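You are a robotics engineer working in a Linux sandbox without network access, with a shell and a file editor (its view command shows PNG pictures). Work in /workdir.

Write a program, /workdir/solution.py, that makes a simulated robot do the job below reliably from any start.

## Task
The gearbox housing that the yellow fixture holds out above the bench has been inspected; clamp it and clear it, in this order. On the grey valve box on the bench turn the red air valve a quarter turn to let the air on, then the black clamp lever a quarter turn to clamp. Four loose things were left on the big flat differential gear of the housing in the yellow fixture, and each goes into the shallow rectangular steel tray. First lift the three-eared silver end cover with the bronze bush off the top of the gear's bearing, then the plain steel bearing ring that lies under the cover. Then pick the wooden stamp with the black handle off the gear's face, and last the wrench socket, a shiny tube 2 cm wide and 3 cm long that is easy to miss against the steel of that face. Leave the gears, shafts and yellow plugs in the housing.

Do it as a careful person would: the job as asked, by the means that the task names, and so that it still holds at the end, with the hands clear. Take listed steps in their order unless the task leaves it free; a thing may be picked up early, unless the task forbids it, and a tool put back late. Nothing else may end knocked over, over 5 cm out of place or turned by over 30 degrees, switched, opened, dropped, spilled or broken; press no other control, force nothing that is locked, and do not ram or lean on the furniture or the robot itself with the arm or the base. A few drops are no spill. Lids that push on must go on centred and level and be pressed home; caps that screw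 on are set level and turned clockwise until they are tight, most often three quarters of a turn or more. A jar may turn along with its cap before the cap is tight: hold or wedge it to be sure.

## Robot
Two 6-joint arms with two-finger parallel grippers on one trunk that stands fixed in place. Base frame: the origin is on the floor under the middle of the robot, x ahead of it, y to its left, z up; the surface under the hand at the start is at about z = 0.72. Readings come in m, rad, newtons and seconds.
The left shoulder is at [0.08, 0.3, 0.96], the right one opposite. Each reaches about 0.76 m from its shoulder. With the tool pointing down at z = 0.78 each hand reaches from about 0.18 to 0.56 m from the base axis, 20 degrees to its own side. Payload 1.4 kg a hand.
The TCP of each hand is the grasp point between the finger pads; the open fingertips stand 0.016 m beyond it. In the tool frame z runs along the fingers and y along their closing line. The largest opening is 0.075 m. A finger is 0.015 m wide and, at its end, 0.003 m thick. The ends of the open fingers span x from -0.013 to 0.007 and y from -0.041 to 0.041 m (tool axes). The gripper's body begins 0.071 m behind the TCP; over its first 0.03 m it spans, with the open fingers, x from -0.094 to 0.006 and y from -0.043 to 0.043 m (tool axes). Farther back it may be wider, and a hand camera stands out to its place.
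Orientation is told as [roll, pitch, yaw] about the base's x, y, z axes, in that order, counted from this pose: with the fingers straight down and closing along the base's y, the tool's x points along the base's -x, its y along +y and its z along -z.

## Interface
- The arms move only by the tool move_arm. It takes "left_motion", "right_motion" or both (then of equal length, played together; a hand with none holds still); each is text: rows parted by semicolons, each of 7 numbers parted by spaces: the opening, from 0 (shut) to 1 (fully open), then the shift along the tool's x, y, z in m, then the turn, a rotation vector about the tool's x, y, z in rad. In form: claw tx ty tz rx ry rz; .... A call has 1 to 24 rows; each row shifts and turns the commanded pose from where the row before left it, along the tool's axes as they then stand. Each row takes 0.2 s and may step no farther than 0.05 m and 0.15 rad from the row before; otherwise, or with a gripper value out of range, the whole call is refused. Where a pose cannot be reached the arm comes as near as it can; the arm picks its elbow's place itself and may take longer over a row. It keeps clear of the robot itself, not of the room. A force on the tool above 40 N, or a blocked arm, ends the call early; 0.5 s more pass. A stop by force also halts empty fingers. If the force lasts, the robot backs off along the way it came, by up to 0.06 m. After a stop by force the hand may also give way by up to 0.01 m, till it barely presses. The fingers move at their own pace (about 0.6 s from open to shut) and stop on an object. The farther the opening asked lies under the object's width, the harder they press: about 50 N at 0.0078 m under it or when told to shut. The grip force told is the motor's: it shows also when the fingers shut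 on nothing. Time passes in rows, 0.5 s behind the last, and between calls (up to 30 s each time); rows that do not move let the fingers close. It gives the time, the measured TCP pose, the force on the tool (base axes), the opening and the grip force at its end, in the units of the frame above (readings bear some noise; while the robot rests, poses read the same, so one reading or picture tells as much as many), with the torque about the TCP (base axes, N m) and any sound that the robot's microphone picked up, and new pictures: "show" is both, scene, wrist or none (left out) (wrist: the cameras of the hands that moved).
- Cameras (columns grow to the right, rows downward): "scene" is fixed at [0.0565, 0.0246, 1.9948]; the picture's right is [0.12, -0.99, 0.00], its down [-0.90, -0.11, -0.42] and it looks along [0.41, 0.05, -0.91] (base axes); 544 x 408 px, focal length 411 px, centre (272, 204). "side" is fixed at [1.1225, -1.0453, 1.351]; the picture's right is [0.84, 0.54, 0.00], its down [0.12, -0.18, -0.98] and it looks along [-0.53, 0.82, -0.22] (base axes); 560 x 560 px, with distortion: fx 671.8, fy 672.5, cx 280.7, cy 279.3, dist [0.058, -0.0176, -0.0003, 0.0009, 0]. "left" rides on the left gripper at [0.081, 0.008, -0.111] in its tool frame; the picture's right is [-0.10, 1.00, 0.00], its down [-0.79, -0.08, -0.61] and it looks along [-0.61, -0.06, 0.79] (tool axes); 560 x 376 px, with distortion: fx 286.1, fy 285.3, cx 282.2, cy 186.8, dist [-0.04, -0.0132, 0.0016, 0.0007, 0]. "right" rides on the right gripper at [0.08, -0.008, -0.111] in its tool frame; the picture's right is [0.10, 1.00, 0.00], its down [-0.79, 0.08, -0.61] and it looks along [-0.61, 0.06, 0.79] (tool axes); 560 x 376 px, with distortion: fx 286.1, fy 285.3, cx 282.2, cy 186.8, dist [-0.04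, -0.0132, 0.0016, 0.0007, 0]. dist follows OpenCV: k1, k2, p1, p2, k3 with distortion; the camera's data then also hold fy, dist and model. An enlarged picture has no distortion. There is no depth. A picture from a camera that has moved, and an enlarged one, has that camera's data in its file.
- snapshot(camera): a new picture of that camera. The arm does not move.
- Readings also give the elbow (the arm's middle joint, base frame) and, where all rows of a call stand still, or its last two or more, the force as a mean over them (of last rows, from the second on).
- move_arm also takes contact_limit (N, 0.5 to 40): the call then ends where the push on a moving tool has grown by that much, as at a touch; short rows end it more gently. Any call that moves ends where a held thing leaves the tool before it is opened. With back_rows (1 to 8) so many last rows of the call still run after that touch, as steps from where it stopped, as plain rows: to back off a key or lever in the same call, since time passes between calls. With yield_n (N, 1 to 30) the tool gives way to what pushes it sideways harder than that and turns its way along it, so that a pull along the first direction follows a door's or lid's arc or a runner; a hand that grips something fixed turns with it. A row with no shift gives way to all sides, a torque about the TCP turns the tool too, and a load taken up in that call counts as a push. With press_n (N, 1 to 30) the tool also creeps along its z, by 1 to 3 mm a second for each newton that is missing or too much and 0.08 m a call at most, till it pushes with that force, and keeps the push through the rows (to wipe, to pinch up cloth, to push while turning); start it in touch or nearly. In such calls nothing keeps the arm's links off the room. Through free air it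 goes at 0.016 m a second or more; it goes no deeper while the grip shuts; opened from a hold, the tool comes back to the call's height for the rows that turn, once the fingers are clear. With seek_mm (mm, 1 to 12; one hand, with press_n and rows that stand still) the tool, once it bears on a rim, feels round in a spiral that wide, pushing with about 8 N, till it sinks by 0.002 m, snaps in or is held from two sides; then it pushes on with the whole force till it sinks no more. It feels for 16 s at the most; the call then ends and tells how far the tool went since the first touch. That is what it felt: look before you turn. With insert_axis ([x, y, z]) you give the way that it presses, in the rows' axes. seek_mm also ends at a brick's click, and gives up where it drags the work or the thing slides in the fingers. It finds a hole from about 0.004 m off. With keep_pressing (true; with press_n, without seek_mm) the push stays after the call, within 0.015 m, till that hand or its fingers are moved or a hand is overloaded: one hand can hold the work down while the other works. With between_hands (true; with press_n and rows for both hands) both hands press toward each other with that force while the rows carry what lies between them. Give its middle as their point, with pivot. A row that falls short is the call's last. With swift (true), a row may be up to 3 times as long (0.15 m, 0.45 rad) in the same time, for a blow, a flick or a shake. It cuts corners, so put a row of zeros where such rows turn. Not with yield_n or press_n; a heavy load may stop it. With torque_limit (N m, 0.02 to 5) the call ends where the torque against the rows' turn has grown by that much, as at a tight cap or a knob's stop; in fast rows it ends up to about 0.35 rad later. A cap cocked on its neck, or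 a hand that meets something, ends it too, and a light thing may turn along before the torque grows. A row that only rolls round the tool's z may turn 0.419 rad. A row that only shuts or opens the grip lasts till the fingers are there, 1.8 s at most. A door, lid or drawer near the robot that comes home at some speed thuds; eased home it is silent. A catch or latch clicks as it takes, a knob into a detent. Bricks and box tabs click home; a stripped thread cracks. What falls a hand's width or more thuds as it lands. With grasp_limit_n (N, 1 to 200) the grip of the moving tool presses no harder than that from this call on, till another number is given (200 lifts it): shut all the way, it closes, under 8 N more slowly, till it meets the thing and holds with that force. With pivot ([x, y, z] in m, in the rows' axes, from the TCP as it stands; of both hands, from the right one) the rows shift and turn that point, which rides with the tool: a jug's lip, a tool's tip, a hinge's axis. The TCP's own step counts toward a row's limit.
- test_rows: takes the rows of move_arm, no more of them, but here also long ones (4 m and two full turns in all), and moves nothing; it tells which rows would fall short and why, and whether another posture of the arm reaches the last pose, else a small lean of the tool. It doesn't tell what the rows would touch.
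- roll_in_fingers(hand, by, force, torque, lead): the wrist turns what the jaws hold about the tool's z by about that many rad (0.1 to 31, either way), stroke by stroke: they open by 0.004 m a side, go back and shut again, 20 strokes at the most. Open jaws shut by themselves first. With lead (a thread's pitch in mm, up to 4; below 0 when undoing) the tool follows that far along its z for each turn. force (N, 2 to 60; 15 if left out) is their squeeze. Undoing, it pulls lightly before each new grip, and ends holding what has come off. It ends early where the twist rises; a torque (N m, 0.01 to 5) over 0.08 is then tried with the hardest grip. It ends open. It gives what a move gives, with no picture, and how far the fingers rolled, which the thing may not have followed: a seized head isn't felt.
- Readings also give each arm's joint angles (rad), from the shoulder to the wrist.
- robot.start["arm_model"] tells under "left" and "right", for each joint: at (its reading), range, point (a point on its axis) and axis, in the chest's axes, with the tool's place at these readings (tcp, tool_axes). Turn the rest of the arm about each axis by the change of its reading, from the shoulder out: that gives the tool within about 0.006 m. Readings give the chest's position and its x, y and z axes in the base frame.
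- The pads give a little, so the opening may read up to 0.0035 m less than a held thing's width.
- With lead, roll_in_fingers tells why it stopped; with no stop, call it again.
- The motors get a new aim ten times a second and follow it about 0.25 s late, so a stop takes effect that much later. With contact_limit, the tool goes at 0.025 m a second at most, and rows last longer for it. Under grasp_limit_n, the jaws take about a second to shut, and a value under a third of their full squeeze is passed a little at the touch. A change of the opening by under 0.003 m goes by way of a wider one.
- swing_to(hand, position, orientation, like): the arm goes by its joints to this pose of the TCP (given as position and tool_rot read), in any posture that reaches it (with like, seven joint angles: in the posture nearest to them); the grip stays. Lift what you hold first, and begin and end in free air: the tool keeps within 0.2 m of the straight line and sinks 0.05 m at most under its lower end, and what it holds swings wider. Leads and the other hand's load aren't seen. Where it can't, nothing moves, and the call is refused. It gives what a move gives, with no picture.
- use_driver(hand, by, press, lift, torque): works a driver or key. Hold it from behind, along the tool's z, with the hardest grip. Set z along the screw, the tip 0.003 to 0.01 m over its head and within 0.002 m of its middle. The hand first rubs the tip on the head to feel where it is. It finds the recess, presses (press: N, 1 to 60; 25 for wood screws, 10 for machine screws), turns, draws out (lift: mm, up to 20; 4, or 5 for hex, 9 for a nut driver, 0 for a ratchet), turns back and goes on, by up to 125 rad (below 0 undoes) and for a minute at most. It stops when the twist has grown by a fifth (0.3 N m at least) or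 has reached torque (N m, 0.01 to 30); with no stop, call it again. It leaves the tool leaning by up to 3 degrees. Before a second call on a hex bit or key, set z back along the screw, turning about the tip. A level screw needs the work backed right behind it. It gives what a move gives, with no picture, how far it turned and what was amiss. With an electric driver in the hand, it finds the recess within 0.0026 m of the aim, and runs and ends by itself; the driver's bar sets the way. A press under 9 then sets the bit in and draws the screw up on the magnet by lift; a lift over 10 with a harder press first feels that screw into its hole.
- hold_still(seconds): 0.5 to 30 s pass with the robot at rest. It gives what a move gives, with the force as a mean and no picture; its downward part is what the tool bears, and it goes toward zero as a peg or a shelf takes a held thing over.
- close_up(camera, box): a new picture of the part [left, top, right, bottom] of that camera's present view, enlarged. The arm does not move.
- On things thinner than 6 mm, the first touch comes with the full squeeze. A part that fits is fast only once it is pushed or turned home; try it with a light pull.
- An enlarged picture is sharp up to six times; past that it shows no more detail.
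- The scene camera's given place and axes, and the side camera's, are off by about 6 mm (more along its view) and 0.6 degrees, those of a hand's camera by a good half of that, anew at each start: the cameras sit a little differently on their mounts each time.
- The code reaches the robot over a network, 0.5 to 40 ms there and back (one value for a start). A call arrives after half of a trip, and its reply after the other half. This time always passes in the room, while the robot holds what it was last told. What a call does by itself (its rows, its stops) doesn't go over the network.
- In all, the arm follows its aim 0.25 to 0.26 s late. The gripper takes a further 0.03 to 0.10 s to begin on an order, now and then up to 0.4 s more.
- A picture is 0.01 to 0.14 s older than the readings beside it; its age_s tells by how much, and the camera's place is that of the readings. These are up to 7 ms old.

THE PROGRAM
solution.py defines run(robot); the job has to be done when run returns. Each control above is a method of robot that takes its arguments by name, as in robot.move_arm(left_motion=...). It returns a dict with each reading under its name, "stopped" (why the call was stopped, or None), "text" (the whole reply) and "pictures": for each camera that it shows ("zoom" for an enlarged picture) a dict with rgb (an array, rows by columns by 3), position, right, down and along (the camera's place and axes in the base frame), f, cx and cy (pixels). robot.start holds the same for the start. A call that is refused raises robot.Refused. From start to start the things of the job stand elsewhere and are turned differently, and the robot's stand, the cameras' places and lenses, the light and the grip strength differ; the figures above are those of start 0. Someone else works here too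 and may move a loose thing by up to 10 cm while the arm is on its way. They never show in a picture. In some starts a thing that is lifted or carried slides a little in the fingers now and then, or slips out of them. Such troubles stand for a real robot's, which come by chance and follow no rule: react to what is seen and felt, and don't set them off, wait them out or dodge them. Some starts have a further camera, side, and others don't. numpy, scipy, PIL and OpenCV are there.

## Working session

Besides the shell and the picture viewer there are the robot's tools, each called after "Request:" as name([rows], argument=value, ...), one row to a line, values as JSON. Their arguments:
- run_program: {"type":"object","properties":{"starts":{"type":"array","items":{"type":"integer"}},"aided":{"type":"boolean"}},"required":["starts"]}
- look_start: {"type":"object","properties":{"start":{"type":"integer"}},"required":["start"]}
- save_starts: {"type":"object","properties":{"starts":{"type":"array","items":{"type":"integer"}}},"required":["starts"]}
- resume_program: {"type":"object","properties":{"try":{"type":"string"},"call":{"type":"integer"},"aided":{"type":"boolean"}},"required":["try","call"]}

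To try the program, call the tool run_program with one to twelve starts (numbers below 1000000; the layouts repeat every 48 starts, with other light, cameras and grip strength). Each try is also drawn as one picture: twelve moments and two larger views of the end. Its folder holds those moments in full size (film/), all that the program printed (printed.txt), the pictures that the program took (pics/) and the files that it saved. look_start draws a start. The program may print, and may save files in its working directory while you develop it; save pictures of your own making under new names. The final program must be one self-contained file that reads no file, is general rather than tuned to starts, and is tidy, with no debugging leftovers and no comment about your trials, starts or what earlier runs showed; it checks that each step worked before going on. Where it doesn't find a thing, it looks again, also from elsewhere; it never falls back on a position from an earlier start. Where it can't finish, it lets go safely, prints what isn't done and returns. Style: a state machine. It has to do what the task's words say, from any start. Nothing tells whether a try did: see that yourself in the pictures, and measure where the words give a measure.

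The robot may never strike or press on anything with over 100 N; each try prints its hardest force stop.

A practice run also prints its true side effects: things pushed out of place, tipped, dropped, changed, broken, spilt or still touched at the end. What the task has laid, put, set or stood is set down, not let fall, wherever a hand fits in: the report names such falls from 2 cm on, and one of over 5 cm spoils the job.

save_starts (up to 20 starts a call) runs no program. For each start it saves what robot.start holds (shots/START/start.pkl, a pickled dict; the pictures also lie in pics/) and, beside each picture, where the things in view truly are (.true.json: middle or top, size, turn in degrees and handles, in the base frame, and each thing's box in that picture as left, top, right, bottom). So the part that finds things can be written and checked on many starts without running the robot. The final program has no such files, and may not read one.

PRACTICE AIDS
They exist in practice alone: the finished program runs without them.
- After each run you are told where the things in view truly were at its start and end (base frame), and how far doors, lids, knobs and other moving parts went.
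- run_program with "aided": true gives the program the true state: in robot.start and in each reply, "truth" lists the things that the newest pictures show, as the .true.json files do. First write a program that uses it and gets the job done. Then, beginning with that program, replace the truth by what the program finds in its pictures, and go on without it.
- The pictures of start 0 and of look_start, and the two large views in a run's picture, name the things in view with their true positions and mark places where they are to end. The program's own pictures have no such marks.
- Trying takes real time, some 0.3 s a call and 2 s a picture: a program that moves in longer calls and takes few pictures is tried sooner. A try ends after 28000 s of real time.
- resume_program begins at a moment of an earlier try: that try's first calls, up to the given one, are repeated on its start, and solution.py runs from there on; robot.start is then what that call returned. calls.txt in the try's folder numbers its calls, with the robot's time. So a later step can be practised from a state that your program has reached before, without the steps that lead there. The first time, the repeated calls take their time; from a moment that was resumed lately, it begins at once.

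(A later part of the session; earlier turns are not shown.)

Request:
run_program(starts=[3043,5,0,7,9,11,13,17], aided=true)

```text
start 3043: the program ran to its end; ended at 216 s after 123 calls; force stops 0; side effects: none; picture: runs/058_start3043/film.png
truly, at the start (base frame, m): red air valve middle [0.343, -0.548, 0.794], turned to 0.0 degrees (shut 0.0, open 90.0); black clamp lever middle [0.276, -0.637, 0.794], turned to 90.0 degrees (shut 0.0, open 90.0); bearing end cover middle [0.655, -0.307, 1.227], turned -135.0 degrees; steel drip tray middle [0.247, -0.301, 0.732], turned -41.0 degrees; bearing outer ring middle [0.654, -0.303, 1.209], turned -135.0 degrees; inspection stamp middle [0.577, -0.282, 1.195], turned -104.0 degrees; socket middle [0.64, -0.23, 1.175], turned -135.0 degrees; plugs drawer middle [0.259, -0.358, 0.597], slid to 0.0 (shut 0.0, open 0.36); taper roller bearing middle [0.481, -0.382, 0.735], turned -45.0 degrees; short-pinion output shaft middle [0.59, 0.365, 1.314], turned -95.0 degrees; gearbox housing middle [0.676, 0.366, 1.294], turned -112.0 degrees; input shaft middle [0.656, 0.277, 1.357], turned -61.0 degrees
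truly, at the end (base frame, m): red air valve middle [0.343, -0.548, 0.794], turned to 0.0 degrees (shut 0.0, open 90.0); black clamp lever middle [0.276, -0.637, 0.794], turned to 90.0 degrees (shut 0.0, open 90.0); bearing end cover middle [0.294, -0.276, 0.734], turned -51.0 degrees; steel drip tray middle [0.247, -0.3, 0.732], turned -41.0 degrees; bearing outer ring middle [0.631, -0.3, 1.201], turned -125.0 degrees; inspection stamp middle [0.577, -0.282, 1.195], turned -104.0 degrees; socket middle [0.64, -0.23, 1.175], turned -135.0 degrees; short-pinion output shaft middle [0.59, 0.365, 1.314], turned -95.0 degrees; gearbox housing middle [0.676, 0.366, 1.294], turned -112.0 degrees; input shaft middle [0.656, 0.277, 1.357], turned -61.0 degrees
truly, parts that move: red air valve turns from 0 (shut) to 90 (open) degrees: 0 at the start, 0 to 0 on the way, 0 at the end; black clamp lever turns from 0 (shut) to 90 (open) degrees: 90 at the start, 90 to 90 on the way, 90 at the end; plugs drawer slides from 0 (shut) to 360 (open) mm: 0 at the start, 0 to 0 on the way, 0 at the end; bronze bush slides from 0 (shut) to 11 (open) mm: 0 at the start, 0 to 0 on the way, 0 at the end; yellow clamp jaw slides from -3 (shut) to 40 (open) mm: 0.7 at the start, 0.7 to 0.7 on the way, 0.7 at the end
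DROP bearing ring 20
Setback: dropped.
Setback: the bearing ring is not where it was.
Not done: the bearing ring, the stamp, the socket.
[214.6] END real 414

start 5: the program ran to its end; ended at 356 s after 197 calls; force stops 0; side effects: none; picture: runs/058_start5/film.png
truly, at the start (base frame, m): red air valve middle [0.58, -0.146, 0.794], turned to 0.0 degrees (shut 0.0, open 90.0); black clamp lever middle [0.596, -0.255, 0.794], turned to 90.0 degrees (shut 0.0, open 90.0); bearing end cover middle [0.63, 0.246, 1.227], turned -90.0 degrees; steel drip tray middle [0.379, -0.176, 0.732], turned -131.0 degrees; bearing outer ring middle [0.627, 0.249, 1.209], turned -90.0 degrees; inspection stamp middle [0.558, 0.208, 1.195], turned -59.0 degrees; socket middle [0.565, 0.29, 1.175], turned -90.0 degrees; taper roller bearing middle [0.56, 0.31, 0.735], turned -90.0 degrees; taper roller bearing middle [0.56, 0.23, 0.735], turned -60.0 degrees; taper roller bearing middle [0.56, 0.15, 0.735], turned -30.0 degrees; blue parts tray middle [0.61, 0.19, 0.729], turned -90.0 degrees; plugs drawer middle [0.386, -0.07, 0.597], slid to 0.0 (shut 0.0, open 0.36); taper roller bearing middle [0.56, 0.07, 0.735], turned 0.0 degrees; bolts drawer middle [0.386, -0.57, 0.597], slid to 0.0 (shut 0.0, open 0.36); differential gear middle [0.627, 0.249, 1.111], turned -39.0 degrees; gauge plunger middle [0.64, -0.63, 0.801], slid to -0.0 (shut 0.0, open 0.037)
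truly, at the end (base frame, m): red air valve middle [0.58, -0.146, 0.794], turned to 0.0 degrees (shut 0.0, open 90.0); black clamp lever middle [0.596, -0.255, 0.794], turned to 90.0 degrees (shut 0.0, open 90.0); bearing end cover middle [0.403, -0.221, 0.745], turned -173.0 degrees; steel drip tray middle [0.379, -0.176, 0.732], turned -131.0 degrees; bearing outer ring middle [0.353, -0.107, 0.732], turned -90.0 degrees; inspection stamp middle [0.558, 0.208, 1.195], turned -59.0 degrees; socket middle [0.565, 0.29, 1.175], turned -90.0 degrees; differential gear middle [0.627, 0.249, 1.111], turned -39.0 degrees; taper roller bearing middle [0.56, 0.31, 0.735], turned -90.0 degrees; taper roller bearing middle [0.56, 0.23, 0.735], turned -60.0 degrees; taper roller bearing middle [0.56, 0.15, 0.735], turned -30.0 degrees; short-pinion output shaft middle [0.682, 0.135, 1.082], turned -22.0 degrees; blue parts tray middle [0.61, 0.19, 0.729], turned -90.0 degrees; taper roller bearing middle [0.56, 0.07, 0.735], turned 0.0 degrees; gearbox housing middle [0.706, 0.218, 1.061], turned -39.0 degrees; wide-gear output shaft middle [0.758, 0.261, 1.079], turned -5.0 degrees
truly, parts that move: red air valve turns from 0 (shut) to 90 (open) degrees: 0 at the start, 0 to 0 on the way, 0 at the end; black clamp lever turns from 0 (shut) to 90 (open) degrees: 90 at the start, 90 to 90 on the way, 90 at the end; plugs drawer slides from 0 (shut) to 360 (open) mm: 0 at the start, 0 to 0 on the way, 0 at the end; bolts drawer slides from 0 (shut) to 360 (open) mm: 0 at the start, 0 to 0 on the way, 0 at the end; gauge plunger slides from 0 (shut) to 37 (open) mm: -0 at the start, -0 to -0 on the way, -0 at the end; gauge lifting lever turns from 0 (shut) to 60 (open) degrees: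 -0 at the start, -0 to -0 on the way, -0 at the end; bronze bush slides from 0 (shut) to 11 (open) mm: 0 at the start, 0 to 0 on the way, 0 at the end; yellow clamp jaw slides from -3 (shut) to 40 (open) mm: 0.7 at the start, 0.7 to 0.7 on the way, 0.7 at the end
Setback: the left arm stopped in row 23 (left hand): the held thing left the tool; the commanded pose is now the measured one.
Setback: the fingers did not get the end cover.
DROP bearing ring 23
Setback: dropped.
RECOVERED
Not done: the stamp, the socket.
[356.1] END real 624

start 0: the program ran to its end; ended at 243 s after 129 calls; force stops 0; side effects: none; picture: runs/058_start0/film.png
truly, at the start (base frame, m): red air valve middle [0.58, -0.146, 0.794], turned to 0.0 degrees (shut 0.0, open 90.0); black clamp lever middle [0.596, -0.255, 0.794], turned to 90.0 degrees (shut 0.0, open 90.0); bearing end cover middle [0.63, 0.246, 1.227], turned -90.0 degrees; steel drip tray middle [0.365, -0.03, 0.732], turned -38.0 degrees; bearing outer ring middle [0.627, 0.249, 1.209], turned -90.0 degrees; inspection stamp middle [0.558, 0.208, 1.195], turned -59.0 degrees; socket middle [0.565, 0.29, 1.175], turned -90.0 degrees; taper roller bearing middle [0.56, 0.31, 0.735], turned -90.0 degrees; taper roller bearing middle [0.56, 0.23, 0.735], turned -60.0 degrees; taper roller bearing middle [0.56, 0.15, 0.735], turned -30.0 degrees; blue parts tray middle [0.61, 0.19, 0.729], turned -90.0 degrees; plugs drawer middle [0.386, -0.07, 0.597], slid to 0.0 (shut 0.0, open 0.36); taper roller bearing middle [0.56, 0.07, 0.735], turned 0.0 degrees; bolts drawer middle [0.386, -0.57, 0.597], slid to 0.0 (shut 0.0, open 0.36); differential gear middle [0.627, 0.249, 1.111], turned -39.0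 degrees; gauge plunger middle [0.64, -0.63, 0.801], slid to -0.0 (shut 0.0, open 0.037)
truly, at the end (base frame, m): red air valve middle [0.58, -0.146, 0.794], turned to 0.0 degrees (shut 0.0, open 90.0); black clamp lever middle [0.596, -0.255, 0.794], turned to 90.0 degrees (shut 0.0, open 90.0); bearing end cover middle [0.359, -0.065, 0.734], turned -137.0 degrees; steel drip tray middle [0.365, -0.03, 0.732], turned -38.0 degrees; bearing outer ring middle [0.627, 0.248, 1.209], turned -90.0 degrees; inspection stamp middle [0.558, 0.208, 1.195], turned -59.0 degrees; socket middle [0.565, 0.29, 1.175], turned -90.0 degrees; differential gear middle [0.627, 0.249, 1.111], turned -39.0 degrees; taper roller bearing middle [0.56, 0.31, 0.735], turned -90.0 degrees; taper roller bearing middle [0.56, 0.23, 0.735], turned -60.0 degrees; taper roller bearing middle [0.56, 0.15, 0.735], turned -30.0 degrees; short-pinion output shaft middle [0.682, 0.135, 1.082], turned -22.0 degrees; blue parts tray middle [0.61, 0.19, 0.729], turned -90.0 degrees; taper roller bearing middle [0.56, 0.07, 0.735], turned 0.0 degrees; gearbox housing middle [0.706, 0.218, 1.061], turned -39.0 degrees; wide-gear output shaft middle [0.758, 0.261, 1.079], turned -5.0 degrees
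truly, parts that move: red air valve turns from 0 (shut) to 90 (open) degrees: 0 at the start, 0 to 0 on the way, 0 at the end; black clamp lever turns from 0 (shut) to 90 (open) degrees: 90 at the start, 90 to 90 on the way, 90 at the end; plugs drawer slides from 0 (shut) to 360 (open) mm: 0 at the start, 0 to 0 on the way, 0 at the end; bolts drawer slides from 0 (shut) to 360 (open) mm: 0 at the start, 0 to 0 on the way, 0 at the end; gauge plunger slides from 0 (shut) to 37 (open) mm: -0 at the start, -0 to -0 on the way, -0 at the end; gauge lifting lever turns from 0 (shut) to 60 (open) degrees: -0 at the start, -0 to -0 on the way, -0 at the end; bronze bush slides from 0 (shut) to 11 (open) mm: 0 at the start, 0 to 0 on the way, -0 at the end; yellow clamp jaw slides from -3 (shut) to 40 (open) mm: 0.7 at the start, 0.7 to 0.7 on the way, 0.7 at the end
DROP end cover 20
Setback: dropped.
Setback: the left arm stopped in row 16 (left hand): the held thing left the tool; the commanded pose is now the measured one.
Setback: the left arm stopped in row 11 (left hand): the arm was blocked; the commanded pose is now the measured one.
RECOVERED
Not done: the bearing ring, the stamp, the socket.
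[242.7] END real 454

start 7: the program ran to its end; ended at 179 s after 98 calls; force stops 0; side effects: none; picture: runs/058_start7/film.png
truly, at the start (base frame, m): red air valve middle [0.58, -0.046, 0.794], turned to 0.0 degrees (shut 0.0, open 90.0); black clamp lever middle [0.596, -0.155, 0.794], turned to 90.0 degrees (shut 0.0, open 90.0); bearing end cover middle [0.63, 0.346, 1.227], turned -90.0 degrees; steel drip tray middle [0.338, -0.014, 0.732], turned -109.0 degrees; bearing outer ring middle [0.627, 0.349, 1.209], turned -90.0 degrees; inspection stamp middle [0.558, 0.308, 1.195], turned -59.0 degrees; socket middle [0.565, 0.39, 1.175], turned -90.0 degrees; taper roller bearing middle [0.56, 0.33, 0.735], turned -60.0 degrees; taper roller bearing middle [0.56, 0.25, 0.735], turned -30.0 degrees; taper roller bearing middle [0.56, 0.41, 0.735], turned -90.0 degrees; taper roller bearing middle [0.56, 0.17, 0.735], turned 0.0 degrees; gauge power key middle [0.628, -0.53, 0.855], slid to -0.0 (shut 0.0, open 0.002); bolts drawer middle [0.386, -0.47, 0.597], slid to 0.0 (shut 0.0, open 0.36); blue parts tray middle [0.61, 0.29, 0.729], turned -90.0 degrees; gauge plunger middle [0.64, -0.53, 0.801], slid to -0.0 (shut 0.0, open 0.037); gauge lifting lever middle [0.645, -0.574, 0.858], turned to -0.0 degrees (shut 0.0, open 60.0)
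truly, at the end (base frame, m): red air valve middle [0.58, -0.046, 0.794], turned to 0.0 degrees (shut 0.0, open 90.0); black clamp lever middle [0.596, -0.155, 0.794], turned to 90.0 degrees (shut 0.0, open 90.0); bearing end cover middle [0.362, 0.266, 0.73], turned 157.0 degrees; steel drip tray middle [0.338, -0.014, 0.732], turned -109.0 degrees; bearing outer ring middle [0.627, 0.349, 1.209], turned -90.0 degrees; inspection stamp middle [0.558, 0.309, 1.195], turned -59.0 degrees; socket middle [0.565, 0.39, 1.175], turned -90.0 degrees; bronze bush middle [0.362, 0.266, 0.741], slid to 0.0 (shut 0.0, open 0.011); taper roller bearing middle [0.56, 0.25, 0.735], turned -30.0 degrees; taper roller bearing middle [0.56, 0.33, 0.735], turned -60.0 degrees; taper roller bearing middle [0.56, 0.17, 0.735], turned 0.0 degrees; taper roller bearing middle [0.56, 0.41, 0.735], turned -90.0 degrees; blue parts tray middle [0.61, 0.29, 0.729], turned -90.0 degrees; plugs drawer middle [0.386, 0.03, 0.597], slid to 0.0 (shut 0.0, open 0.36); gauge power key middle [0.628, -0.53, 0.855], slid to -0.0 (shut 0.0, open 0.002); gauge lifting lever middle [0.645, -0.574, 0.858], turned to -0.0 degrees (shut 0.0, open 60.0)
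truly, parts that move: red air valve turns from 0 (shut) to 90 (open) degrees: 0 at the start, 0 to 0 on the way, 0 at the end; black clamp lever turns from 0 (shut) to 90 (open) degrees: 90 at the start, 90 to 90 on the way, 90 at the end; gauge power key slides from 0 (shut) to 2 (open) mm: -0 at the start, -0 to -0 on the way, -0 at the end; bolts drawer slides from 0 (shut) to 360 (open) mm: 0 at the start, 0 to 0 on the way, 0 at the end; gauge plunger slides from 0 (shut) to 37 (open) mm: -0 at the start, -0 to -0 on the way, -0 at the end; gauge lifting lever turns from 0 (shut) to 60 (open) degrees: -0 at the start, -0 to -0 on the way, -0 at the end; plugs drawer slides from 0 (shut) to 360 (open) mm: 0 at the start, 0 to 0 on the way, 0 at the end; bronze bush slides from 0 (shut) to 11 (open) mm: 0 at the start, 0 to 0 on the way, 0 at the end
Setback: the left arm stopped in row 8 (left hand): the held thing left the tool; the commanded pose is now the measured one.
Setback: the left arm stopped in row 12 (left hand): the arm was blocked (forearm on something outside); the commanded pose is now the measured one.
Setback: the left arm stopped in row 8 (left hand): the arm was blocked (forearm on something outside); the commanded pose is now the measured one.
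Setback: the left arm stopped in row 9 (left hand): the arm was blocked (forearm on something outside); the commanded pose is now the measured one.
Setback: the left arm stopped in row 4 (left hand): the arm was blocked; the commanded pose is now the measured one.
Setback: the left arm stopped in row 4 (left hand): the arm was blocked; the commanded pose is now the measured one.
Setback: the left arm stopped in row 4 (left hand): the arm was blocked; the commanded pose is now the measured one.
Setback: the left arm stopped in row 5 (left hand): the arm was blocked; the commanded pose is now the measured one.
Not done: the end cover, the bearing ring, the stamp, the socket.
[178.5] END real 350

start 9: the program ran to its end; ended at 244 s after 143 calls; force stops 0; side effects: none; picture: runs/058_start9/film.png
truly, at the start (base frame, m): red air valve middle [0.58, -0.096, 0.794], turned to 0.0 degrees (shut 0.0, open 90.0); black clamp lever middle [0.596, -0.205, 0.794], turned to 90.0 degrees (shut 0.0, open 90.0); bearing end cover middle [0.63, 0.296, 1.227], turned -90.0 degrees; steel drip tray middle [0.362, -0.097, 0.732], turned -71.0 degrees; bearing outer ring middle [0.627, 0.299, 1.209], turned -90.0 degrees; inspection stamp middle [0.558, 0.258, 1.195], turned -59.0 degrees; socket middle [0.565, 0.34, 1.175], turned -90.0 degrees; taper roller bearing middle [0.56, 0.28, 0.735], turned -60.0 degrees; taper roller bearing middle [0.56, 0.36, 0.735], turned -90.0 degrees; taper roller bearing middle [0.56, 0.2, 0.735], turned -30.0 degrees; taper roller bearing middle [0.56, 0.12, 0.735], turned 0.0 degrees; blue parts tray middle [0.61, 0.24, 0.729], turned -90.0 degrees; bolts drawer middle [0.386, -0.52, 0.597], slid to 0.0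 (shut 0.0, open 0.36); gauge power key middle [0.628, -0.58, 0.855], slid to -0.0 (shut 0.0, open 0.002); gauge plunger middle [0.64, -0.58, 0.801], slid to -0.0 (shut 0.0, open 0.037); differential gear middle [0.627, 0.299, 1.111], turned -39.0 degrees
truly, at the end (base frame, m): red air valve middle [0.58, -0.096, 0.794], turned to 0.0 degrees (shut 0.0, open 90.0); black clamp lever middle [0.596, -0.205, 0.794], turned to 90.0 degrees (shut 0.0, open 90.0); bearing end cover middle [0.405, -0.1, 0.734], turned -142.0 degrees; steel drip tray middle [0.362, -0.097, 0.732], turned -71.0 degrees; bearing outer ring middle [0.565, 0.353, 1.175], turned -111.0 degrees; inspection stamp middle [0.558, 0.258, 1.195], turned -59.0 degrees; socket middle [0.557, 0.356, 1.171], turned -138.0 degrees; gauge power key middle [0.628, -0.58, 0.855], slid to -0.0 (shut 0.0, open 0.002); gauge lifting lever middle [0.645, -0.624, 0.858], turned to -0.0 degrees (shut 0.0, open 60.0); bolts drawer middle [0.386, -0.52, 0.597], slid to 0.0 (shut 0.0, open 0.36); gauge plunger middle [0.64, -0.58, 0.801], slid to -0.0 (shut 0.0, open 0.037)
truly, parts that move: red air valve turns from 0 (shut) to 90 (open) degrees: 0 at the start, 0 to 0 on the way, 0 at the end; black clamp lever turns from 0 (shut) to 90 (open) degrees: 90 at the start, 90 to 90 on the way, 90 at the end; bolts drawer slides from 0 (shut) to 360 (open) mm: 0 at the start, 0 to 0 on the way, 0 at the end; gauge power key slides from 0 (shut) to 2 (open) mm: -0 at the start, -0 to -0 on the way, -0 at the end; gauge plunger slides from 0 (shut) to 37 (open) mm: -0 at the start, -0 to -0 on the way, -0 at the end; gauge lifting lever turns from 0 (shut) to 60 (open) degrees: -0 at the start, -0 to -0 on the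 way, -0 at the end; bronze bush slides from 0 (shut) to 11 (open) mm: 0 at the start, 0 to 0 on the way, -0 at the end; plugs drawer slides from 0 (shut) to 360 (open) mm: 0 at the start, 0 to 0 on the way, 0 at the end
DROP bearing ring 57
Setback: dropped.
Setback: there is no room to take up the bearing ring.
Setback: there is no room to take up the bearing ring.
Not done: the bearing ring, the stamp, the socket.
[239.7] END real 482

start 11: the program ran to its end; ended at 204 s after 120 calls; force stops 0; side effects: none; picture: runs/058_start11/film.png
truly, at the start (base frame, m): red air valve middle [0.58, -0.096, 0.794], turned to 0.0 degrees (shut 0.0, open 90.0); black clamp lever middle [0.596, -0.205, 0.794], turned to 90.0 degrees (shut 0.0, open 90.0); bearing end cover middle [0.63, 0.296, 1.227], turned -90.0 degrees; steel drip tray middle [0.361, -0.131, 0.732], turned 41.0 degrees; bearing outer ring middle [0.627, 0.299, 1.209], turned -90.0 degrees; inspection stamp middle [0.558, 0.258, 1.195], turned -59.0 degrees; socket middle [0.565, 0.34, 1.175], turned -90.0 degrees; taper roller bearing middle [0.56, 0.28, 0.735], turned -60.0 degrees; taper roller bearing middle [0.56, 0.36, 0.735], turned -90.0 degrees; taper roller bearing middle [0.56, 0.2, 0.735], turned -30.0 degrees; taper roller bearing middle [0.56, 0.12, 0.735], turned 0.0 degrees; blue parts tray middle [0.61, 0.24, 0.729], turned -90.0 degrees; bolts drawer middle [0.386, -0.52, 0.597], slid to 0.0 (shut 0.0, open 0.36); gauge power key middle [0.628, -0.58, 0.855], slid to -0.0 (shut 0.0, open 0.002); gauge plunger middle [0.64, -0.58, 0.801], slid to -0.0 (shut 0.0, open 0.037); differential gear middle [0.627, 0.299, 1.111], turned -39.0 degrees
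truly, at the end (base frame, m): red air valve middle [0.58, -0.096, 0.794], turned to 0.0 degrees (shut 0.0, open 90.0); black clamp lever middle [0.596, -0.205, 0.794], turned to 90.0 degrees (shut 0.0, open 90.0); bearing end cover middle [0.377, -0.178, 0.734], turned -143.0 degrees; steel drip tray middle [0.361, -0.131, 0.732], turned 41.0 degrees; bearing outer ring middle [0.596, 0.298, 1.199], turned -90.0 degrees; inspection stamp middle [0.558, 0.259, 1.195], turned -59.0 degrees; socket middle [0.565, 0.34, 1.175], turned -90.0 degrees; gauge power key middle [0.628, -0.58, 0.855], slid to -0.0 (shut 0.0, open 0.002); bolts drawer middle [0.386, -0.52, 0.597], slid to 0.0 (shut 0.0, open 0.36); gauge plunger middle [0.64, -0.58, 0.801], slid to -0.0 (shut 0.0, open 0.037); bronze bush middle [0.377, -0.178, 0.745], slid to 0.0 (shut 0.0, open 0.011)
truly, parts that move: red air valve turns from 0 (shut) to 90 (open) degrees: 0 at the start, 0 to 0 on the way, 0 at the end; black clamp lever turns from 0 (shut) to 90 (open) degrees: 90 at the start, 90 to 90 on the way, 90 at the end; bolts drawer slides from 0 (shut) to 360 (open) mm: 0 at the start, 0 to 0 on the way, 0 at the end; gauge power key slides from 0 (shut) to 2 (open) mm: -0 at the start, -0 to -0 on the way, -0 at the end; gauge plunger slides from 0 (shut) to 37 (open) mm: -0 at the start, -0 to -0 on the way, -0 at the end; gauge lifting lever turns from 0 (shut) to 60 (open) degrees: -0 at the start, -0 to -0 on the way, -0 at the end; bronze bush slides from 0 (shut) to 11 (open) mm: 0 at the start, 0 to 0 on the way, 0 at the end; plugs drawer slides from 0 (shut) to 360 (open) mm: 0 at the start, 0 to 0 on the way, 0 at the end
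DROP bearing ring 22
Setback: dropped.
Setback: the bearing ring is not where it was.
Not done: the bearing ring, the stamp, the socket.
[202.8] END real 404

start 13: the program ran to its end; ended at 211 s after 126 calls; force stops 0; side effects: none; picture: runs/058_start13/film.png
truly, at the start (base frame, m): red air valve middle [0.58, -0.096, 0.794], turned to 0.0 degrees (shut 0.0, open 90.0); black clamp lever middle [0.596, -0.205, 0.794], turned to 90.0 degrees (shut 0.0, open 90.0); bearing end cover middle [0.63, 0.296, 1.227], turned -90.0 degrees; steel drip tray middle [0.349, 0.079, 0.732], turned 150.0 degrees; bearing outer ring middle [0.627, 0.299, 1.209], turned -90.0 degrees; inspection stamp middle [0.558, 0.258, 1.195], turned -59.0 degrees; socket middle [0.565, 0.34, 1.175], turned -90.0 degrees; taper roller bearing middle [0.56, 0.28, 0.735], turned -60.0 degrees; taper roller bearing middle [0.56, 0.36, 0.735], turned -90.0 degrees; taper roller bearing middle [0.56, 0.2, 0.735], turned -30.0 degrees; taper roller bearing middle [0.56, 0.12, 0.735], turned 0.0 degrees; blue parts tray middle [0.61, 0.24, 0.729], turned -90.0 degrees; bolts drawer middle [0.386, -0.52, 0.597], slid to 0.0 (shut 0.0, open 0.36); gauge power key middle [0.628, -0.58, 0.855], slid to -0.0 (shut 0.0, open 0.002); gauge plunger middle [0.64, -0.58, 0.801], slid to -0.0 (shut 0.0, open 0.037); differential gear middle [0.627, 0.299, 1.111], turned -39.0 degrees
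truly, at the end (base frame, m): red air valve middle [0.58, -0.096, 0.794], turned to 0.0 degrees (shut 0.0, open 90.0); black clamp lever middle [0.596, -0.205, 0.794], turned to 90.0 degrees (shut 0.0, open 90.0); bearing end cover middle [0.345, 0.034, 0.734], turned -142.0 degrees; steel drip tray middle [0.349, 0.079, 0.732], turned 150.0 degrees; bearing outer ring middle [0.602, 0.314, 1.199], turned -98.0 degrees; inspection stamp middle [0.558, 0.258, 1.195], turned -59.0 degrees; socket middle [0.565, 0.34, 1.175], turned -90.0 degrees; bolts drawer middle [0.386, -0.52, 0.597], slid to 0.0 (shut 0.0, open 0.36); gauge lifting lever middle [0.645, -0.624, 0.858], turned to -0.0 degrees (shut 0.0, open 60.0); gauge plunger middle [0.64, -0.58, 0.801], slid to -0.0 (shut 0.0, open 0.037)
truly, parts that move: red air valve turns from 0 (shut) to 90 (open) degrees: 0 at the start, 0 to 0 on the way, 0 at the end; black clamp lever turns from 0 (shut) to 90 (open) degrees: 90 at the start, 90 to 90 on the way, 90 at the end; bolts drawer slides from 0 (shut) to 360 (open) mm: 0 at the start, 0 to 0 on the way, 0 at the end; gauge power key slides from 0 (shut) to 2 (open) mm: -0 at the start, -0 to -0 on the way, -0 at the end; gauge plunger slides from 0 (shut) to 37 (open) mm: -0 at the start, -0 to -0 on the way, -0 at the end; gauge lifting lever turns from 0 (shut) to 60 (open) degrees: -0 at the start, -0 to -0 on the way, -0 at the end; bronze bush slides from 0 (shut) to 11 (open) mm: 0 at the start, 0 to 0 on the way, 0 at the end; plugs drawer slides from 0 (shut) to 360 (open) mm: 0 at the start, 0 to 0 on the way, 0 at the end
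DROP bearing ring 26
Setback: dropped.
Setback: the bearing ring is not where it was.
Not done: the bearing ring, the stamp, the socket.
[206.8] END real 418

start 17: the program ran to its end; ended at 200 s after 119 calls; force stops 0; side effects: none; picture: runs/058_start17/film.png
truly, at the start (base frame, m): red air valve middle [0.58, -0.146, 0.794], turned to 0.0 degrees (shut 0.0, open 90.0); black clamp lever middle [0.596, -0.255, 0.794], turned to 90.0 degrees (shut 0.0, open 90.0); bearing end cover middle [0.63, 0.246, 1.227], turned -90.0 degrees; steel drip tray middle [0.334, -0.069, 0.732], turned 166.0 degrees; bearing outer ring middle [0.627, 0.249, 1.209], turned -90.0 degrees; inspection stamp middle [0.558, 0.208, 1.195], turned -59.0 degrees; socket middle [0.565, 0.29, 1.175], turned -90.0 degrees; taper roller bearing middle [0.56, 0.31, 0.735], turned -90.0 degrees; taper roller bearing middle [0.56, 0.23, 0.735], turned -60.0 degrees; taper roller bearing middle [0.56, 0.15, 0.735], turned -30.0 degrees; blue parts tray middle [0.61, 0.19, 0.729], turned -90.0 degrees; plugs drawer middle [0.386, -0.07, 0.597], slid to 0.0 (shut 0.0, open 0.36); taper roller bearing middle [0.56, 0.07, 0.735], turned 0.0 degrees; differential gear middle [0.627, 0.249, 1.111], turned -39.0 degrees; gauge plunger middle [0.64, -0.63, 0.801], slid to -0.0 (shut 0.0, open 0.037); gauge lifting lever middle [0.645, -0.674, 0.858], turned to -0.0 degrees (shut 0.0, open 60.0)
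truly, at the end (base frame, m): red air valve middle [0.58, -0.146, 0.794], turned to 0.0 degrees (shut 0.0, open 90.0); black clamp lever middle [0.596, -0.255, 0.794], turned to 90.0 degrees (shut 0.0, open 90.0); bearing end cover middle [0.343, -0.116, 0.734], turned -138.0 degrees; steel drip tray middle [0.334, -0.069, 0.732], turned 166.0 degrees; bearing outer ring middle [0.601, 0.266, 1.199], turned -95.0 degrees; inspection stamp middle [0.558, 0.208, 1.195], turned -59.0 degrees; socket middle [0.565, 0.29, 1.175], turned -90.0 degrees; differential gear middle [0.627, 0.249, 1.111], turned -39.0 degrees; short-pinion output shaft middle [0.682, 0.135, 1.082], turned -22.0 degrees; bolts drawer middle [0.386, -0.57, 0.597], slid to 0.0 (shut 0.0, open 0.36); yellow dust plug middle [0.307, 0.674, 1.383], turned -90.0 degrees; gauge lifting lever middle [0.645, -0.674, 0.858], turned to -0.0 degrees (shut 0.0, open 60.0); gauge plunger middle [0.64, -0.63, 0.801], slid to -0.0 (shut 0.0, open 0.037); yellow dust plug middle [0.124, 0.574, 1.383], turned -90.0 degrees; wide-gear output shaft middle [0.758, 0.261, 1.079], turned -5.0 degrees; input shaft middle [0.218, 0.66, 1.357], turned -16.0 degrees
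truly, parts that move: red air valve turns from 0 (shut) to 90 (open) degrees: 0 at the start, 0 to 0 on the way, 0 at the end; black clamp lever turns from 0 (shut) to 90 (open) degrees: 90 at the start, 90 to 90 on the way, 90 at the end; plugs drawer slides from 0 (shut) to 360 (open) mm: 0 at the start, 0 to 0 on the way, 0 at the end; gauge plunger slides from 0 (shut) to 37 (open) mm: -0 at the start, -0 to -0 on the way, -0 at the end; gauge lifting lever turns from 0 (shut) to 60 (open) degrees: -0 at the start, -0 to -0 on the way, -0 at the end; bronze bush slides from 0 (shut) to 11 (open) mm: 0 at the start, 0 to 0 on the way, 0 at the end; bolts drawer slides from 0 (shut) to 360 (open) mm: 0 at the start, 0 to 0 on the way, 0 at the end; yellow clamp jaw slides from -3 (shut) to 40 (open) mm: 0.7 at the start, 0.7 to 0.7 on the way, 0.7 at the end
DROP bearing ring 27
Setback: dropped.
Setback: the bearing ring is not where it was.
Not done: the bearing ring, the stamp, the socket.
[199.0] END real 378
```

```bash
cd /workdir; ls; ls runs | tail -12; wc -l src/*; cat mk.sh
```

```text
__pycache__
dev
exp
mk.sh
pics
runs
shots
solution.py
src
start0
056_start52
056_start68
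056_start93
057_start0
058_start0
058_start11
058_start13
058_start17
058_start3043
058_start5
058_start7
058_start9
  209 src/10_geometry.py
   67 src/20_shapes.py
  232 src/30_vision.py
  280 src/40_arm.py
  206 src/50_cell.py
  233 src/60_ways.py
  404 src/70_job.py
 1631 total
#!/bin/sh
cd /workdir
if [ "$1" = final ]; then cat src/*.py > solution.py; else cat src/*.py dev/debug.py > solution.py; fi
python -m py_compile solution.py && wc -l solution.py
```

```bash
cd /workdir; cat src/70_job*
```

```text
# ---------------------------------------------------------------- the job

class Lever(NamedTuple):
    name: str
    sense: int   # 1 if it is turned anticlockwise, -1 if clockwise
    stop: float  # where it points when turned, in degrees from the valve box's x axis


LEVERS = [Lever('red air valve', 1, 0), Lever('black clamp lever', -1, -90)]
MOST_TRIES = 8


class Job:
    """A state machine: each state does one step, checks it, and returns the next state."""

    def __init__(self, robot):
        self.robot = robot
        self.hands = [Hand(robot, 'left'), Hand(robot, 'right')]
        self.cell = Cell(robot, self.hands)
        self.hand = self.ways = self.grip = None
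        self.turned = 0
        self.tries = 0  # of the present state, for the present lever or part

    def run(self):
        state, visits = self.survey, collections.Counter()
        while state:
            step = state.__name__, self.turned, self.cell.next_part()
            visits[step] = self.tries = visits[step] + 1
            try:
                state = state() if self.tries <= MOST_TRIES else self.give_up()
            except (Trouble, self.robot.Refused) as trouble:
                print('Setback: %s.' % trouble)
                state = self.recover
        left = [*LEVERS[self.turned:], *(part for part in self.cell.parts if part.place != 'tray')]
        print('Not done: the %s.' % ', the '.join(step.name for step in left) if left else 'All done.')

    # ---- states: finding the work

    def survey(self):
        cell = self.cell
        for name, find in (('valve box', cell.find_box), ('gear', cell.find_gear), ('tray', cell.find_tray)):
            if not any(map(find, cell.views())):
                raise Trouble('the %s is not in sight' % name)
        self.hand, picker = (min(self.hands, key=lambda hand: np.linalg.norm(hand.chain.shoulder - at))
                             for at in (cell.box.world(BLACK_PIVOT / 2), cell.gear.at))
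        self.ways = Ways(cell, picker)
        return self.view_levers

    def look_again(self):
        """Swing the hands aside, outward and inward by turns, for new views."""
        for hand in self.hands:
            heading = hand.outward * (35 if self.tries % 2 else -25)
            hand.travel(Pose(hand.chain.shoulder + level(heading) * 0.23 - UP * 0.05, attitude(heading, 85)))
        self.cell.overview()
        return self.survey

    def resume(self):
        """Go on with what is left."""
        part = self.cell.next_part()
        if self.turned < len(LEVERS):
            return self.view_levers
        if part is None:
            return self.withdraw
        if self.hand.laden:
            return self.carry
        return self.view_gear if part.place == 'gear' else self.search

    # ---- states: the levers

    def view_levers(self):
        """See how far the lever that is next has been turned."""
        hand, cell, (name, _, stop) = self.hand, self.cell, LEVERS[self.turned]
        hand.site, hand.claw = 'levers', 0.0
        middle = cell.box.world(BLACK_PIVOT / 2)
        heading = hand.heading_to(middle) + 8 * (self.tries // 3) * (-1) ** self.tries
        hand.travel(hand.steepest(middle - level(heading) * 0.08 + UP * 0.115, heading, range(62, 41, -4)), lead=0.0)
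        view = hand.register([cell.box])
        home = Thing(cell.levers[self.turned].shape, cell.levers[self.turned].at, cell.box.yaw + stop)
        (handle,), fit = seek(view, [home], 0.0, 95)
        if fit.tint < 0.3:
            raise Trouble('the %s is not in sight' % name)
        cell.levers[self.turned] = handle
        if abs(wrap(handle.yaw - home.yaw)) < 1 + self.tries:
            self.turned += 1
        return self.turn_lever if self.turned < len(LEVERS) else self.leave_levers

    def turn_lever(self):
        """Push the next lever round to its stop with the shut fingers."""
        hand, handle, (_, sense, stop) = self.hand, self.cell.levers[self.turned], LEVERS[self.turned]
        home = Thing(handle.shape, handle.at, self.cell.box.yaw + stop)
        heading = hand.heading_to(handle.at)
        axes = hand.steepest(handle.at + level(heading) * 0.05 + UP * 0.05, heading, range(66, 45, -4)).axes
        angles = handle.yaw + sense * np.arange(-60, sense * wrap(home.yaw - handle.yaw) + 10, 2)
        arc = np.array([handle.at + level(angle) * 0.046 + UP * 0.009 - axes[:, 2] * 0.013 for angle in angles])
        first = max(np.argmax(hand.clearance(arc, axes, 0.0, [handle]) < 0.010) - 1, 0)
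        last = first + np.argmax(hand.clearance(arc[first:], axes, 0.0, [home]) < 0.0) + 3
        hand.stroke([Pose(at, axes) for at in arc[first:last + 1]])
        return self.view_levers

    def leave_levers(self):
        """Hand over to the arm that is nearer to the gear."""
        hand, self.hand = self.hand, self.ways.hand
        hand.site, hand.claw = None, 1.0
        if hand is not self.hand:
            heading = hand.outward * 50
            hand.travel(Pose(hand.chain.shoulder + level(heading) * 0.3 + UP * 0.02, attitude(heading, 80)))
        return self.view_bench

    # ---- states: taking a part off the gear

    def view_bench(self):
        """Note how the bench looks, so that a part that falls on it will stand out."""
        for _ in self.overviews():
            self.cell.keep_backdrop()
        return self.meet_tray

    def meet_tray(self):
        """Learn the hand's error at the tray while nothing in the fingers blocks its view."""
        self.view_tray(*self.ways.downward())
        return self.resume

    def view_gear(self):
        """Rise before the housing and find the parts that are still on the gear."""
        hand, cell, part = self.hand, self.cell, self.cell.next_part()
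        hand.site, hand.claw = 'gear', part.opening / FULL_OPENING
        hand.travel(*self.ways.upward())
        cell.overview()
        above = cell.close_up(cell.gear.at, 0.13)
        bare = (cell.cover, cell.stamp) if part is cell.cover else cell.parts
        seen = [other for other in bare if other.place == 'gear' and cell.find_on_gear(other, above)]
        view = self.register_gear()
        if part not in seen and not cell.find_on_gear(part, view):
            return self.search
        hand.travel(self.ways.over_gear(part))
        self.register_gear()
        return self.choose_grip

    def choose_grip(self):
        self.grip = self.ways.plan_grip(self.cell.next_part())
        return self.approach

    def approach(self):
        """Come near in stages, with the camera above the housing's rim, and look at each."""
        hand, cell, part = self.hand, self.cell, self.grip.part
        hand.claw = self.grip.opening / FULL_OPENING
        hand.travel(hovering(self.grip.pose, 0.08))
        for back in (0.055, 0.034):
            pose = self.grip.pose.moved(back, back * SLOPE)
            hand.follow([pose.moved(up=max(FACE_Z + 0.004 - pose.point(hand.mount.at)[2], 0))], back / 4)
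            _, fit = seek(self.register_gear(), [part.thing], 0.002, 0, [cell.gear, *cell.things_on('gear', part)], 500)
            if part is not cell.socket and fit.edges < 0.17:
                raise Trouble('the %s is not where it was' % part.name)
            headings = [angles_of(pose.axes)[0] + swing for swing in (-2, 0, 2)]
            self.grip = best(self.ways.grips(part, headings, self.grip.slide)) or self.grip
        return self.close_in

    def close_in(self):
        """Slide the open fingers round the part, a little high, lower them, and shut them."""
        hand, part, goal = self.hand, self.grip.part, self.grip.pose
        ahead, high = level(angles_of(goal.axes)[0]), goal.tipped(1.3)
        hand.creep(high.moved(0.018, 0.005))
        hand.aim(high.moved(0.018, 0.005).at)
        for _ in range(3):
            if (high.at - hand.pose().at) @ ahead > 0.003:
                hand.creep(high)
        hand.aim(goal.at)
        miss, beyond = hand.pose().at - goal.at, (goal.point(FINGERTIP) - part.thing.at) @ ahead
        self.shut(beyond + miss @ ahead > 0.0015 and np.linalg.norm(np.cross(miss, ahead)) < 0.007)
        return self.slide_aside if self.grip.slide else self.lift

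    def slide_aside(self):
        """Take the stamp round the gear's face in short steps, for as long as the hand keeps to its way."""
        hand, stamp, centre, start = self.hand, self.cell.stamp, self.cell.gear.at, self.hand.pose()
        for angle in np.linspace(0, self.grip.slide, abs(self.grip.slide) // 8 + 1)[1:]:
            goal = start.swung(centre, angle)
            hand.creep(goal)
            if np.linalg.norm(hand.pose().at - goal.at) > 0.008:
                break
        hand.aim(goal.at)
        hand.open_to(self.grip.opening)
        hand.creep(hand.pose().moved(0.05, 0.03))
        stamp.thing = stamp.thing.swung(centre, angle)
        return self.view_gear

    def lift(self):
        """The joints give way under the load, so it takes some goes until the part is free."""
        hand, start = self.hand, self.hand.pose()
        hand.laden, self.grip.part.place = True, 'astray'
        for _ in range(3):
            if hand.pose().at[2] < start.at[2] + 0.012:
                hand.creep(start.moved(0.007, 0.022), lead=0.045)
        if hand.site == 'gear':
            hand.travel(start.moved(0.06, 0.05), start.moved(0.11, 0.07), self.ways.before_gear(COLUMN[-1]))
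        else:
            hand.travel(entry(start))
        self.check_hold()
        return self.carry if hand.site == 'gear' else self.lay_down

    # ---- states: into the tray

    def carry(self):
        """Find the tray anew."""
        self.hand.anchor()
        if not any(map(self.cell.find_tray, self.overviews())):
            raise Trouble('the tray is not in sight')
        return self.lay_down

    def lay_down(self):
        """Go straight over the part's place if the tray will be in view from there, and else by way of a wider view."""
        hand, tray, way = self.hand, self.cell.tray, self.ways.downward()
        hand.site = 'tray'
        place, laid = self.ways.plan_place(self.grip, tray)
        above = place.moved(up=0.08)
        if self.tries > 1 or hand.share_in_view(above, tray.hull()) < 0.3:
            self.view_tray(*way)
            way = []
        hand.travel(*way, above)
        self.check_hold()
        if hand.share_in_view(hand.pose(), tray.hull()) > 0.2:
            self.register_tray()
        self.set_down(place)
        self.grip.part.thing = laid
        return self.check_laid

    def check_laid(self):
        cell, part = self.cell, self.grip.part
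        (part.thing,), fit = seek(self.view_tray(), [part.thing], 0.03, 30, cell.things_on('tray'), 6000)
        if fit.edges > 0.2 and cell.in_tray(part.thing):
            part.place = 'tray'
        return self.resume

    def withdraw(self):
        self.hand.site, self.hand.claw = None, 1.0
        self.hand.travel(*self.ways.downward())

    # ---- states: after a setback

    def recover(self):
        if self.hand is None:
            return self.look_again
        self.back_out()
        return self.resume

    def search(self):
        """Look for a part that is not where it was; failing that, have another look at the gear."""
        cell, part = self.cell, self.cell.next_part()
        found = len(part.searches) < 5 and cell.find_fallen(part, self.likely_spots(part))
        part.searches.append(found)
        if found:
            return self.view_astray if part.place == 'astray' else self.resume
        if part.searches.count(False) > 1:
            return self.give_up
        part.place, part.thing = 'gear', part.stood
        return self.view_gear

    def view_astray(self):
        """Look at a fallen part from near, and decide how to pinch it unless it has landed in the tray."""
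        hand, part = self.hand, self.cell.next_part()
        hand.claw, high = 1.0, part.thing.at[2] > HIGH_UP
        if high:
            hand.site = 'gear'
            hand.travel(*self.ways.upward())
            self.register_gear()
        else:
            self.view_tray(*self.ways.downward())
        try:
            hand.travel(self.ways.over_gear(part) if high else self.ways.over_bench(part.thing))
            if not high:
                spot = np.r_[part.thing.footprint()[0][:2], BENCH_Z]
                part.thing = self.cell.recognise(hand.look(), part, spot, 0.025)[0] or part.thing
            self.track(part, 0.02, 8, 0.03 if high else 0.006, 0.33)
            if not high and self.cell.in_tray(part.thing):
                part.place = 'tray'
                return self.resume
            self.grip = self.ways.plan_pinch(part)
        except Trouble:
            part.ruled_out.append(part.thing)
            raise
        return self.pinch

    def pinch(self):
        """Come at a fallen part along the fingers, mending the aim from the hand's pictures, and shut them."""
        hand, part, goal = self.hand, self.grip.part, self.grip.pose
        hand.claw = self.grip.opening / FULL_OPENING
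        hand.travel(entry(goal))
        for back in (0.07, 0.04):
            hand.follow([goal.backed(back)], back / 4)
            goal = Pose(goal.at + self.track(part, back / 6, 0, back / 15, 0.25), goal.axes)
        self.grip = self.grip._replace(pose=goal)
        for pose in (goal.backed(0.025), goal.backed(0.008), goal):
            hand.creep(pose)
            hand.aim(pose.at)
            if np.linalg.norm(hand.pose().at - pose.at) > 0.012:
                break
        self.shut(np.linalg.norm(hand.pose().at - goal.at) < 0.009)
        return self.lift

    def give_up(self):
        """Back out, and set what the hand holds down on the bench before the housing."""
        with contextlib.suppress(Trouble, self.robot.Refused):
            if self.hand:
                self.back_out()
            if self.hand and self.hand.laden:
                way = self.ways.downward()
                self.hand.travel(*way)
                self.set_down(self.ways.plan_place(self.grip, Thing(TRAY, np.r_[way[-1].at[:2], BENCH_Z]))[0])

    # ---- what the states share

    def overviews(self):
        """New overviews, with the raised arm swung farther out of the way for each."""
        for pose in self.ways.lookouts():
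            way = [*self.ways.upward()[:-1], pose]
            if np.linalg.norm(pose.at - self.hand.pose().at) > 0.06:
                self.hand.travel(*way)
            yield self.cell.overview()

    def likely_spots(self, part):
        """Where a part may have got to, each with a reach. A lying socket is too like the gear to be told on it."""
        cell = self.cell
        for view in self.overviews():
            cell.find_tray(view)
            yield from ((spot, 0.03) for spot in islice(cell.changes(part), 4))
        if part.thing and part.thing.at[2] < HIGH_UP:
            yield np.r_[part.thing.footprint()[0][:2], BENCH_Z], 0.04
        if part is not cell.socket:
            yield cell.gear.at + UP * 0.005, 0.09

    def register_gear(self):
        cell = self.cell
        small = cell.things_on('gear', cell.cover, cell.ring, cell.stamp)
        return self.hand.register([cell.gear, *cell.things_on('gear', cell.socket)], small)

    def register_tray(self):
        view = self.hand.register([self.cell.tray, self.cell.box, *self.cell.levers])
        if seek(view, [self.cell.tray], 0.002, samples=500)[1].edges < 0.17:
            del self.hand.beliefs['tray']
            raise Trouble('the tray is not where it was')
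        return view

    def view_tray(self, *way):
        self.hand.site = 'tray'
        self.hand.travel(*way, self.ways.over_bench(self.cell.tray))
        return self.register_tray()

    def track(self, part, reach, swing, rise, least):
        """Find a fallen part again in the hand's picture. Gives how far it is from where it was thought to be."""
        before = part.thing.at
        (part.thing,), fit = seek(self.hand.look(), [part.thing], reach, swing, samples=20000, rise=rise)
        if fit.edges < least:
            raise Trouble('the %s is not where it was' % part.name)
        return part.thing.at - before

    def holding(self):
        """Whether the jaws are as wide as the grip should have them, or hold anything at all in the air."""
        width, (least, most) = self.hand.width(), self.grip.widths
        aloft = np.linalg.norm(self.hand.pose().at - self.grip.pose.at) > 0.02
        return least < width < most or aloft and width > EMPTY

    def check_hold(self):
        if not self.holding():
            raise Trouble('the %s has left the fingers' % self.grip.part.name)

    def shut(self, arrived):
        if arrived:
            self.hand.open_to(0.0)
        if not (arrived and self.holding()):
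            self.grip.part.missed.append(angles_of(self.grip.pose.axes)[0])
            raise Trouble('the fingers did not get the %s' % self.grip.part.name)

    def set_down(self, place):
        """Lower the held part until its edge is down, let it swing flat in a light grip, and let go."""
        hand, grip = self.hand, self.grip
        tilt = angles_of(place.axes)[1] - angles_of(grip.pose.axes)[1]
        edge = grip.part.thing.footprint()[1] * abs(math.sin(math.radians(tilt)))
        for height in (0.06, edge + 0.028, edge):
            hand.creep(place.moved(up=height))
        with contextlib.suppress(Trouble):
            hand.creep(place.moved(up=-0.006), lead=0.0, grasp_limit_n=6)
        hand.laden = False
        hand.open_to(grip.opening)
        off, clear = way_from(place)
        hand.creep(off, lead=0.0)
        hand.travel(clear)

    def back_out(self):
        """Let go of anything but a lifted part, and draw the hand into free air."""
        hand = self.hand
        if hand.laden:
            hand.open_to(0.0)
            hand.laden = self.holding()
        if not hand.laden and hand.claw == 0 and hand.width() > EMPTY:
            hand.open_to(hand.width() + 0.02)
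        pose = hand.pose()
        if pose.at[2] > HIGH_UP and np.linalg.norm((pose.at - self.cell.gear.at)[:2]) < 0.15:
            hand.creep(pose.moved(0.02, 0.012), pose.moved(0.08, 0.045), lead=0.0)
        elif pose.at[2] < BENCH_Z + 0.13:
            hand.creep(pose.backed(0.03).moved(up=0.05), lead=0.0)


def run(robot):
    Job(robot).run()
```

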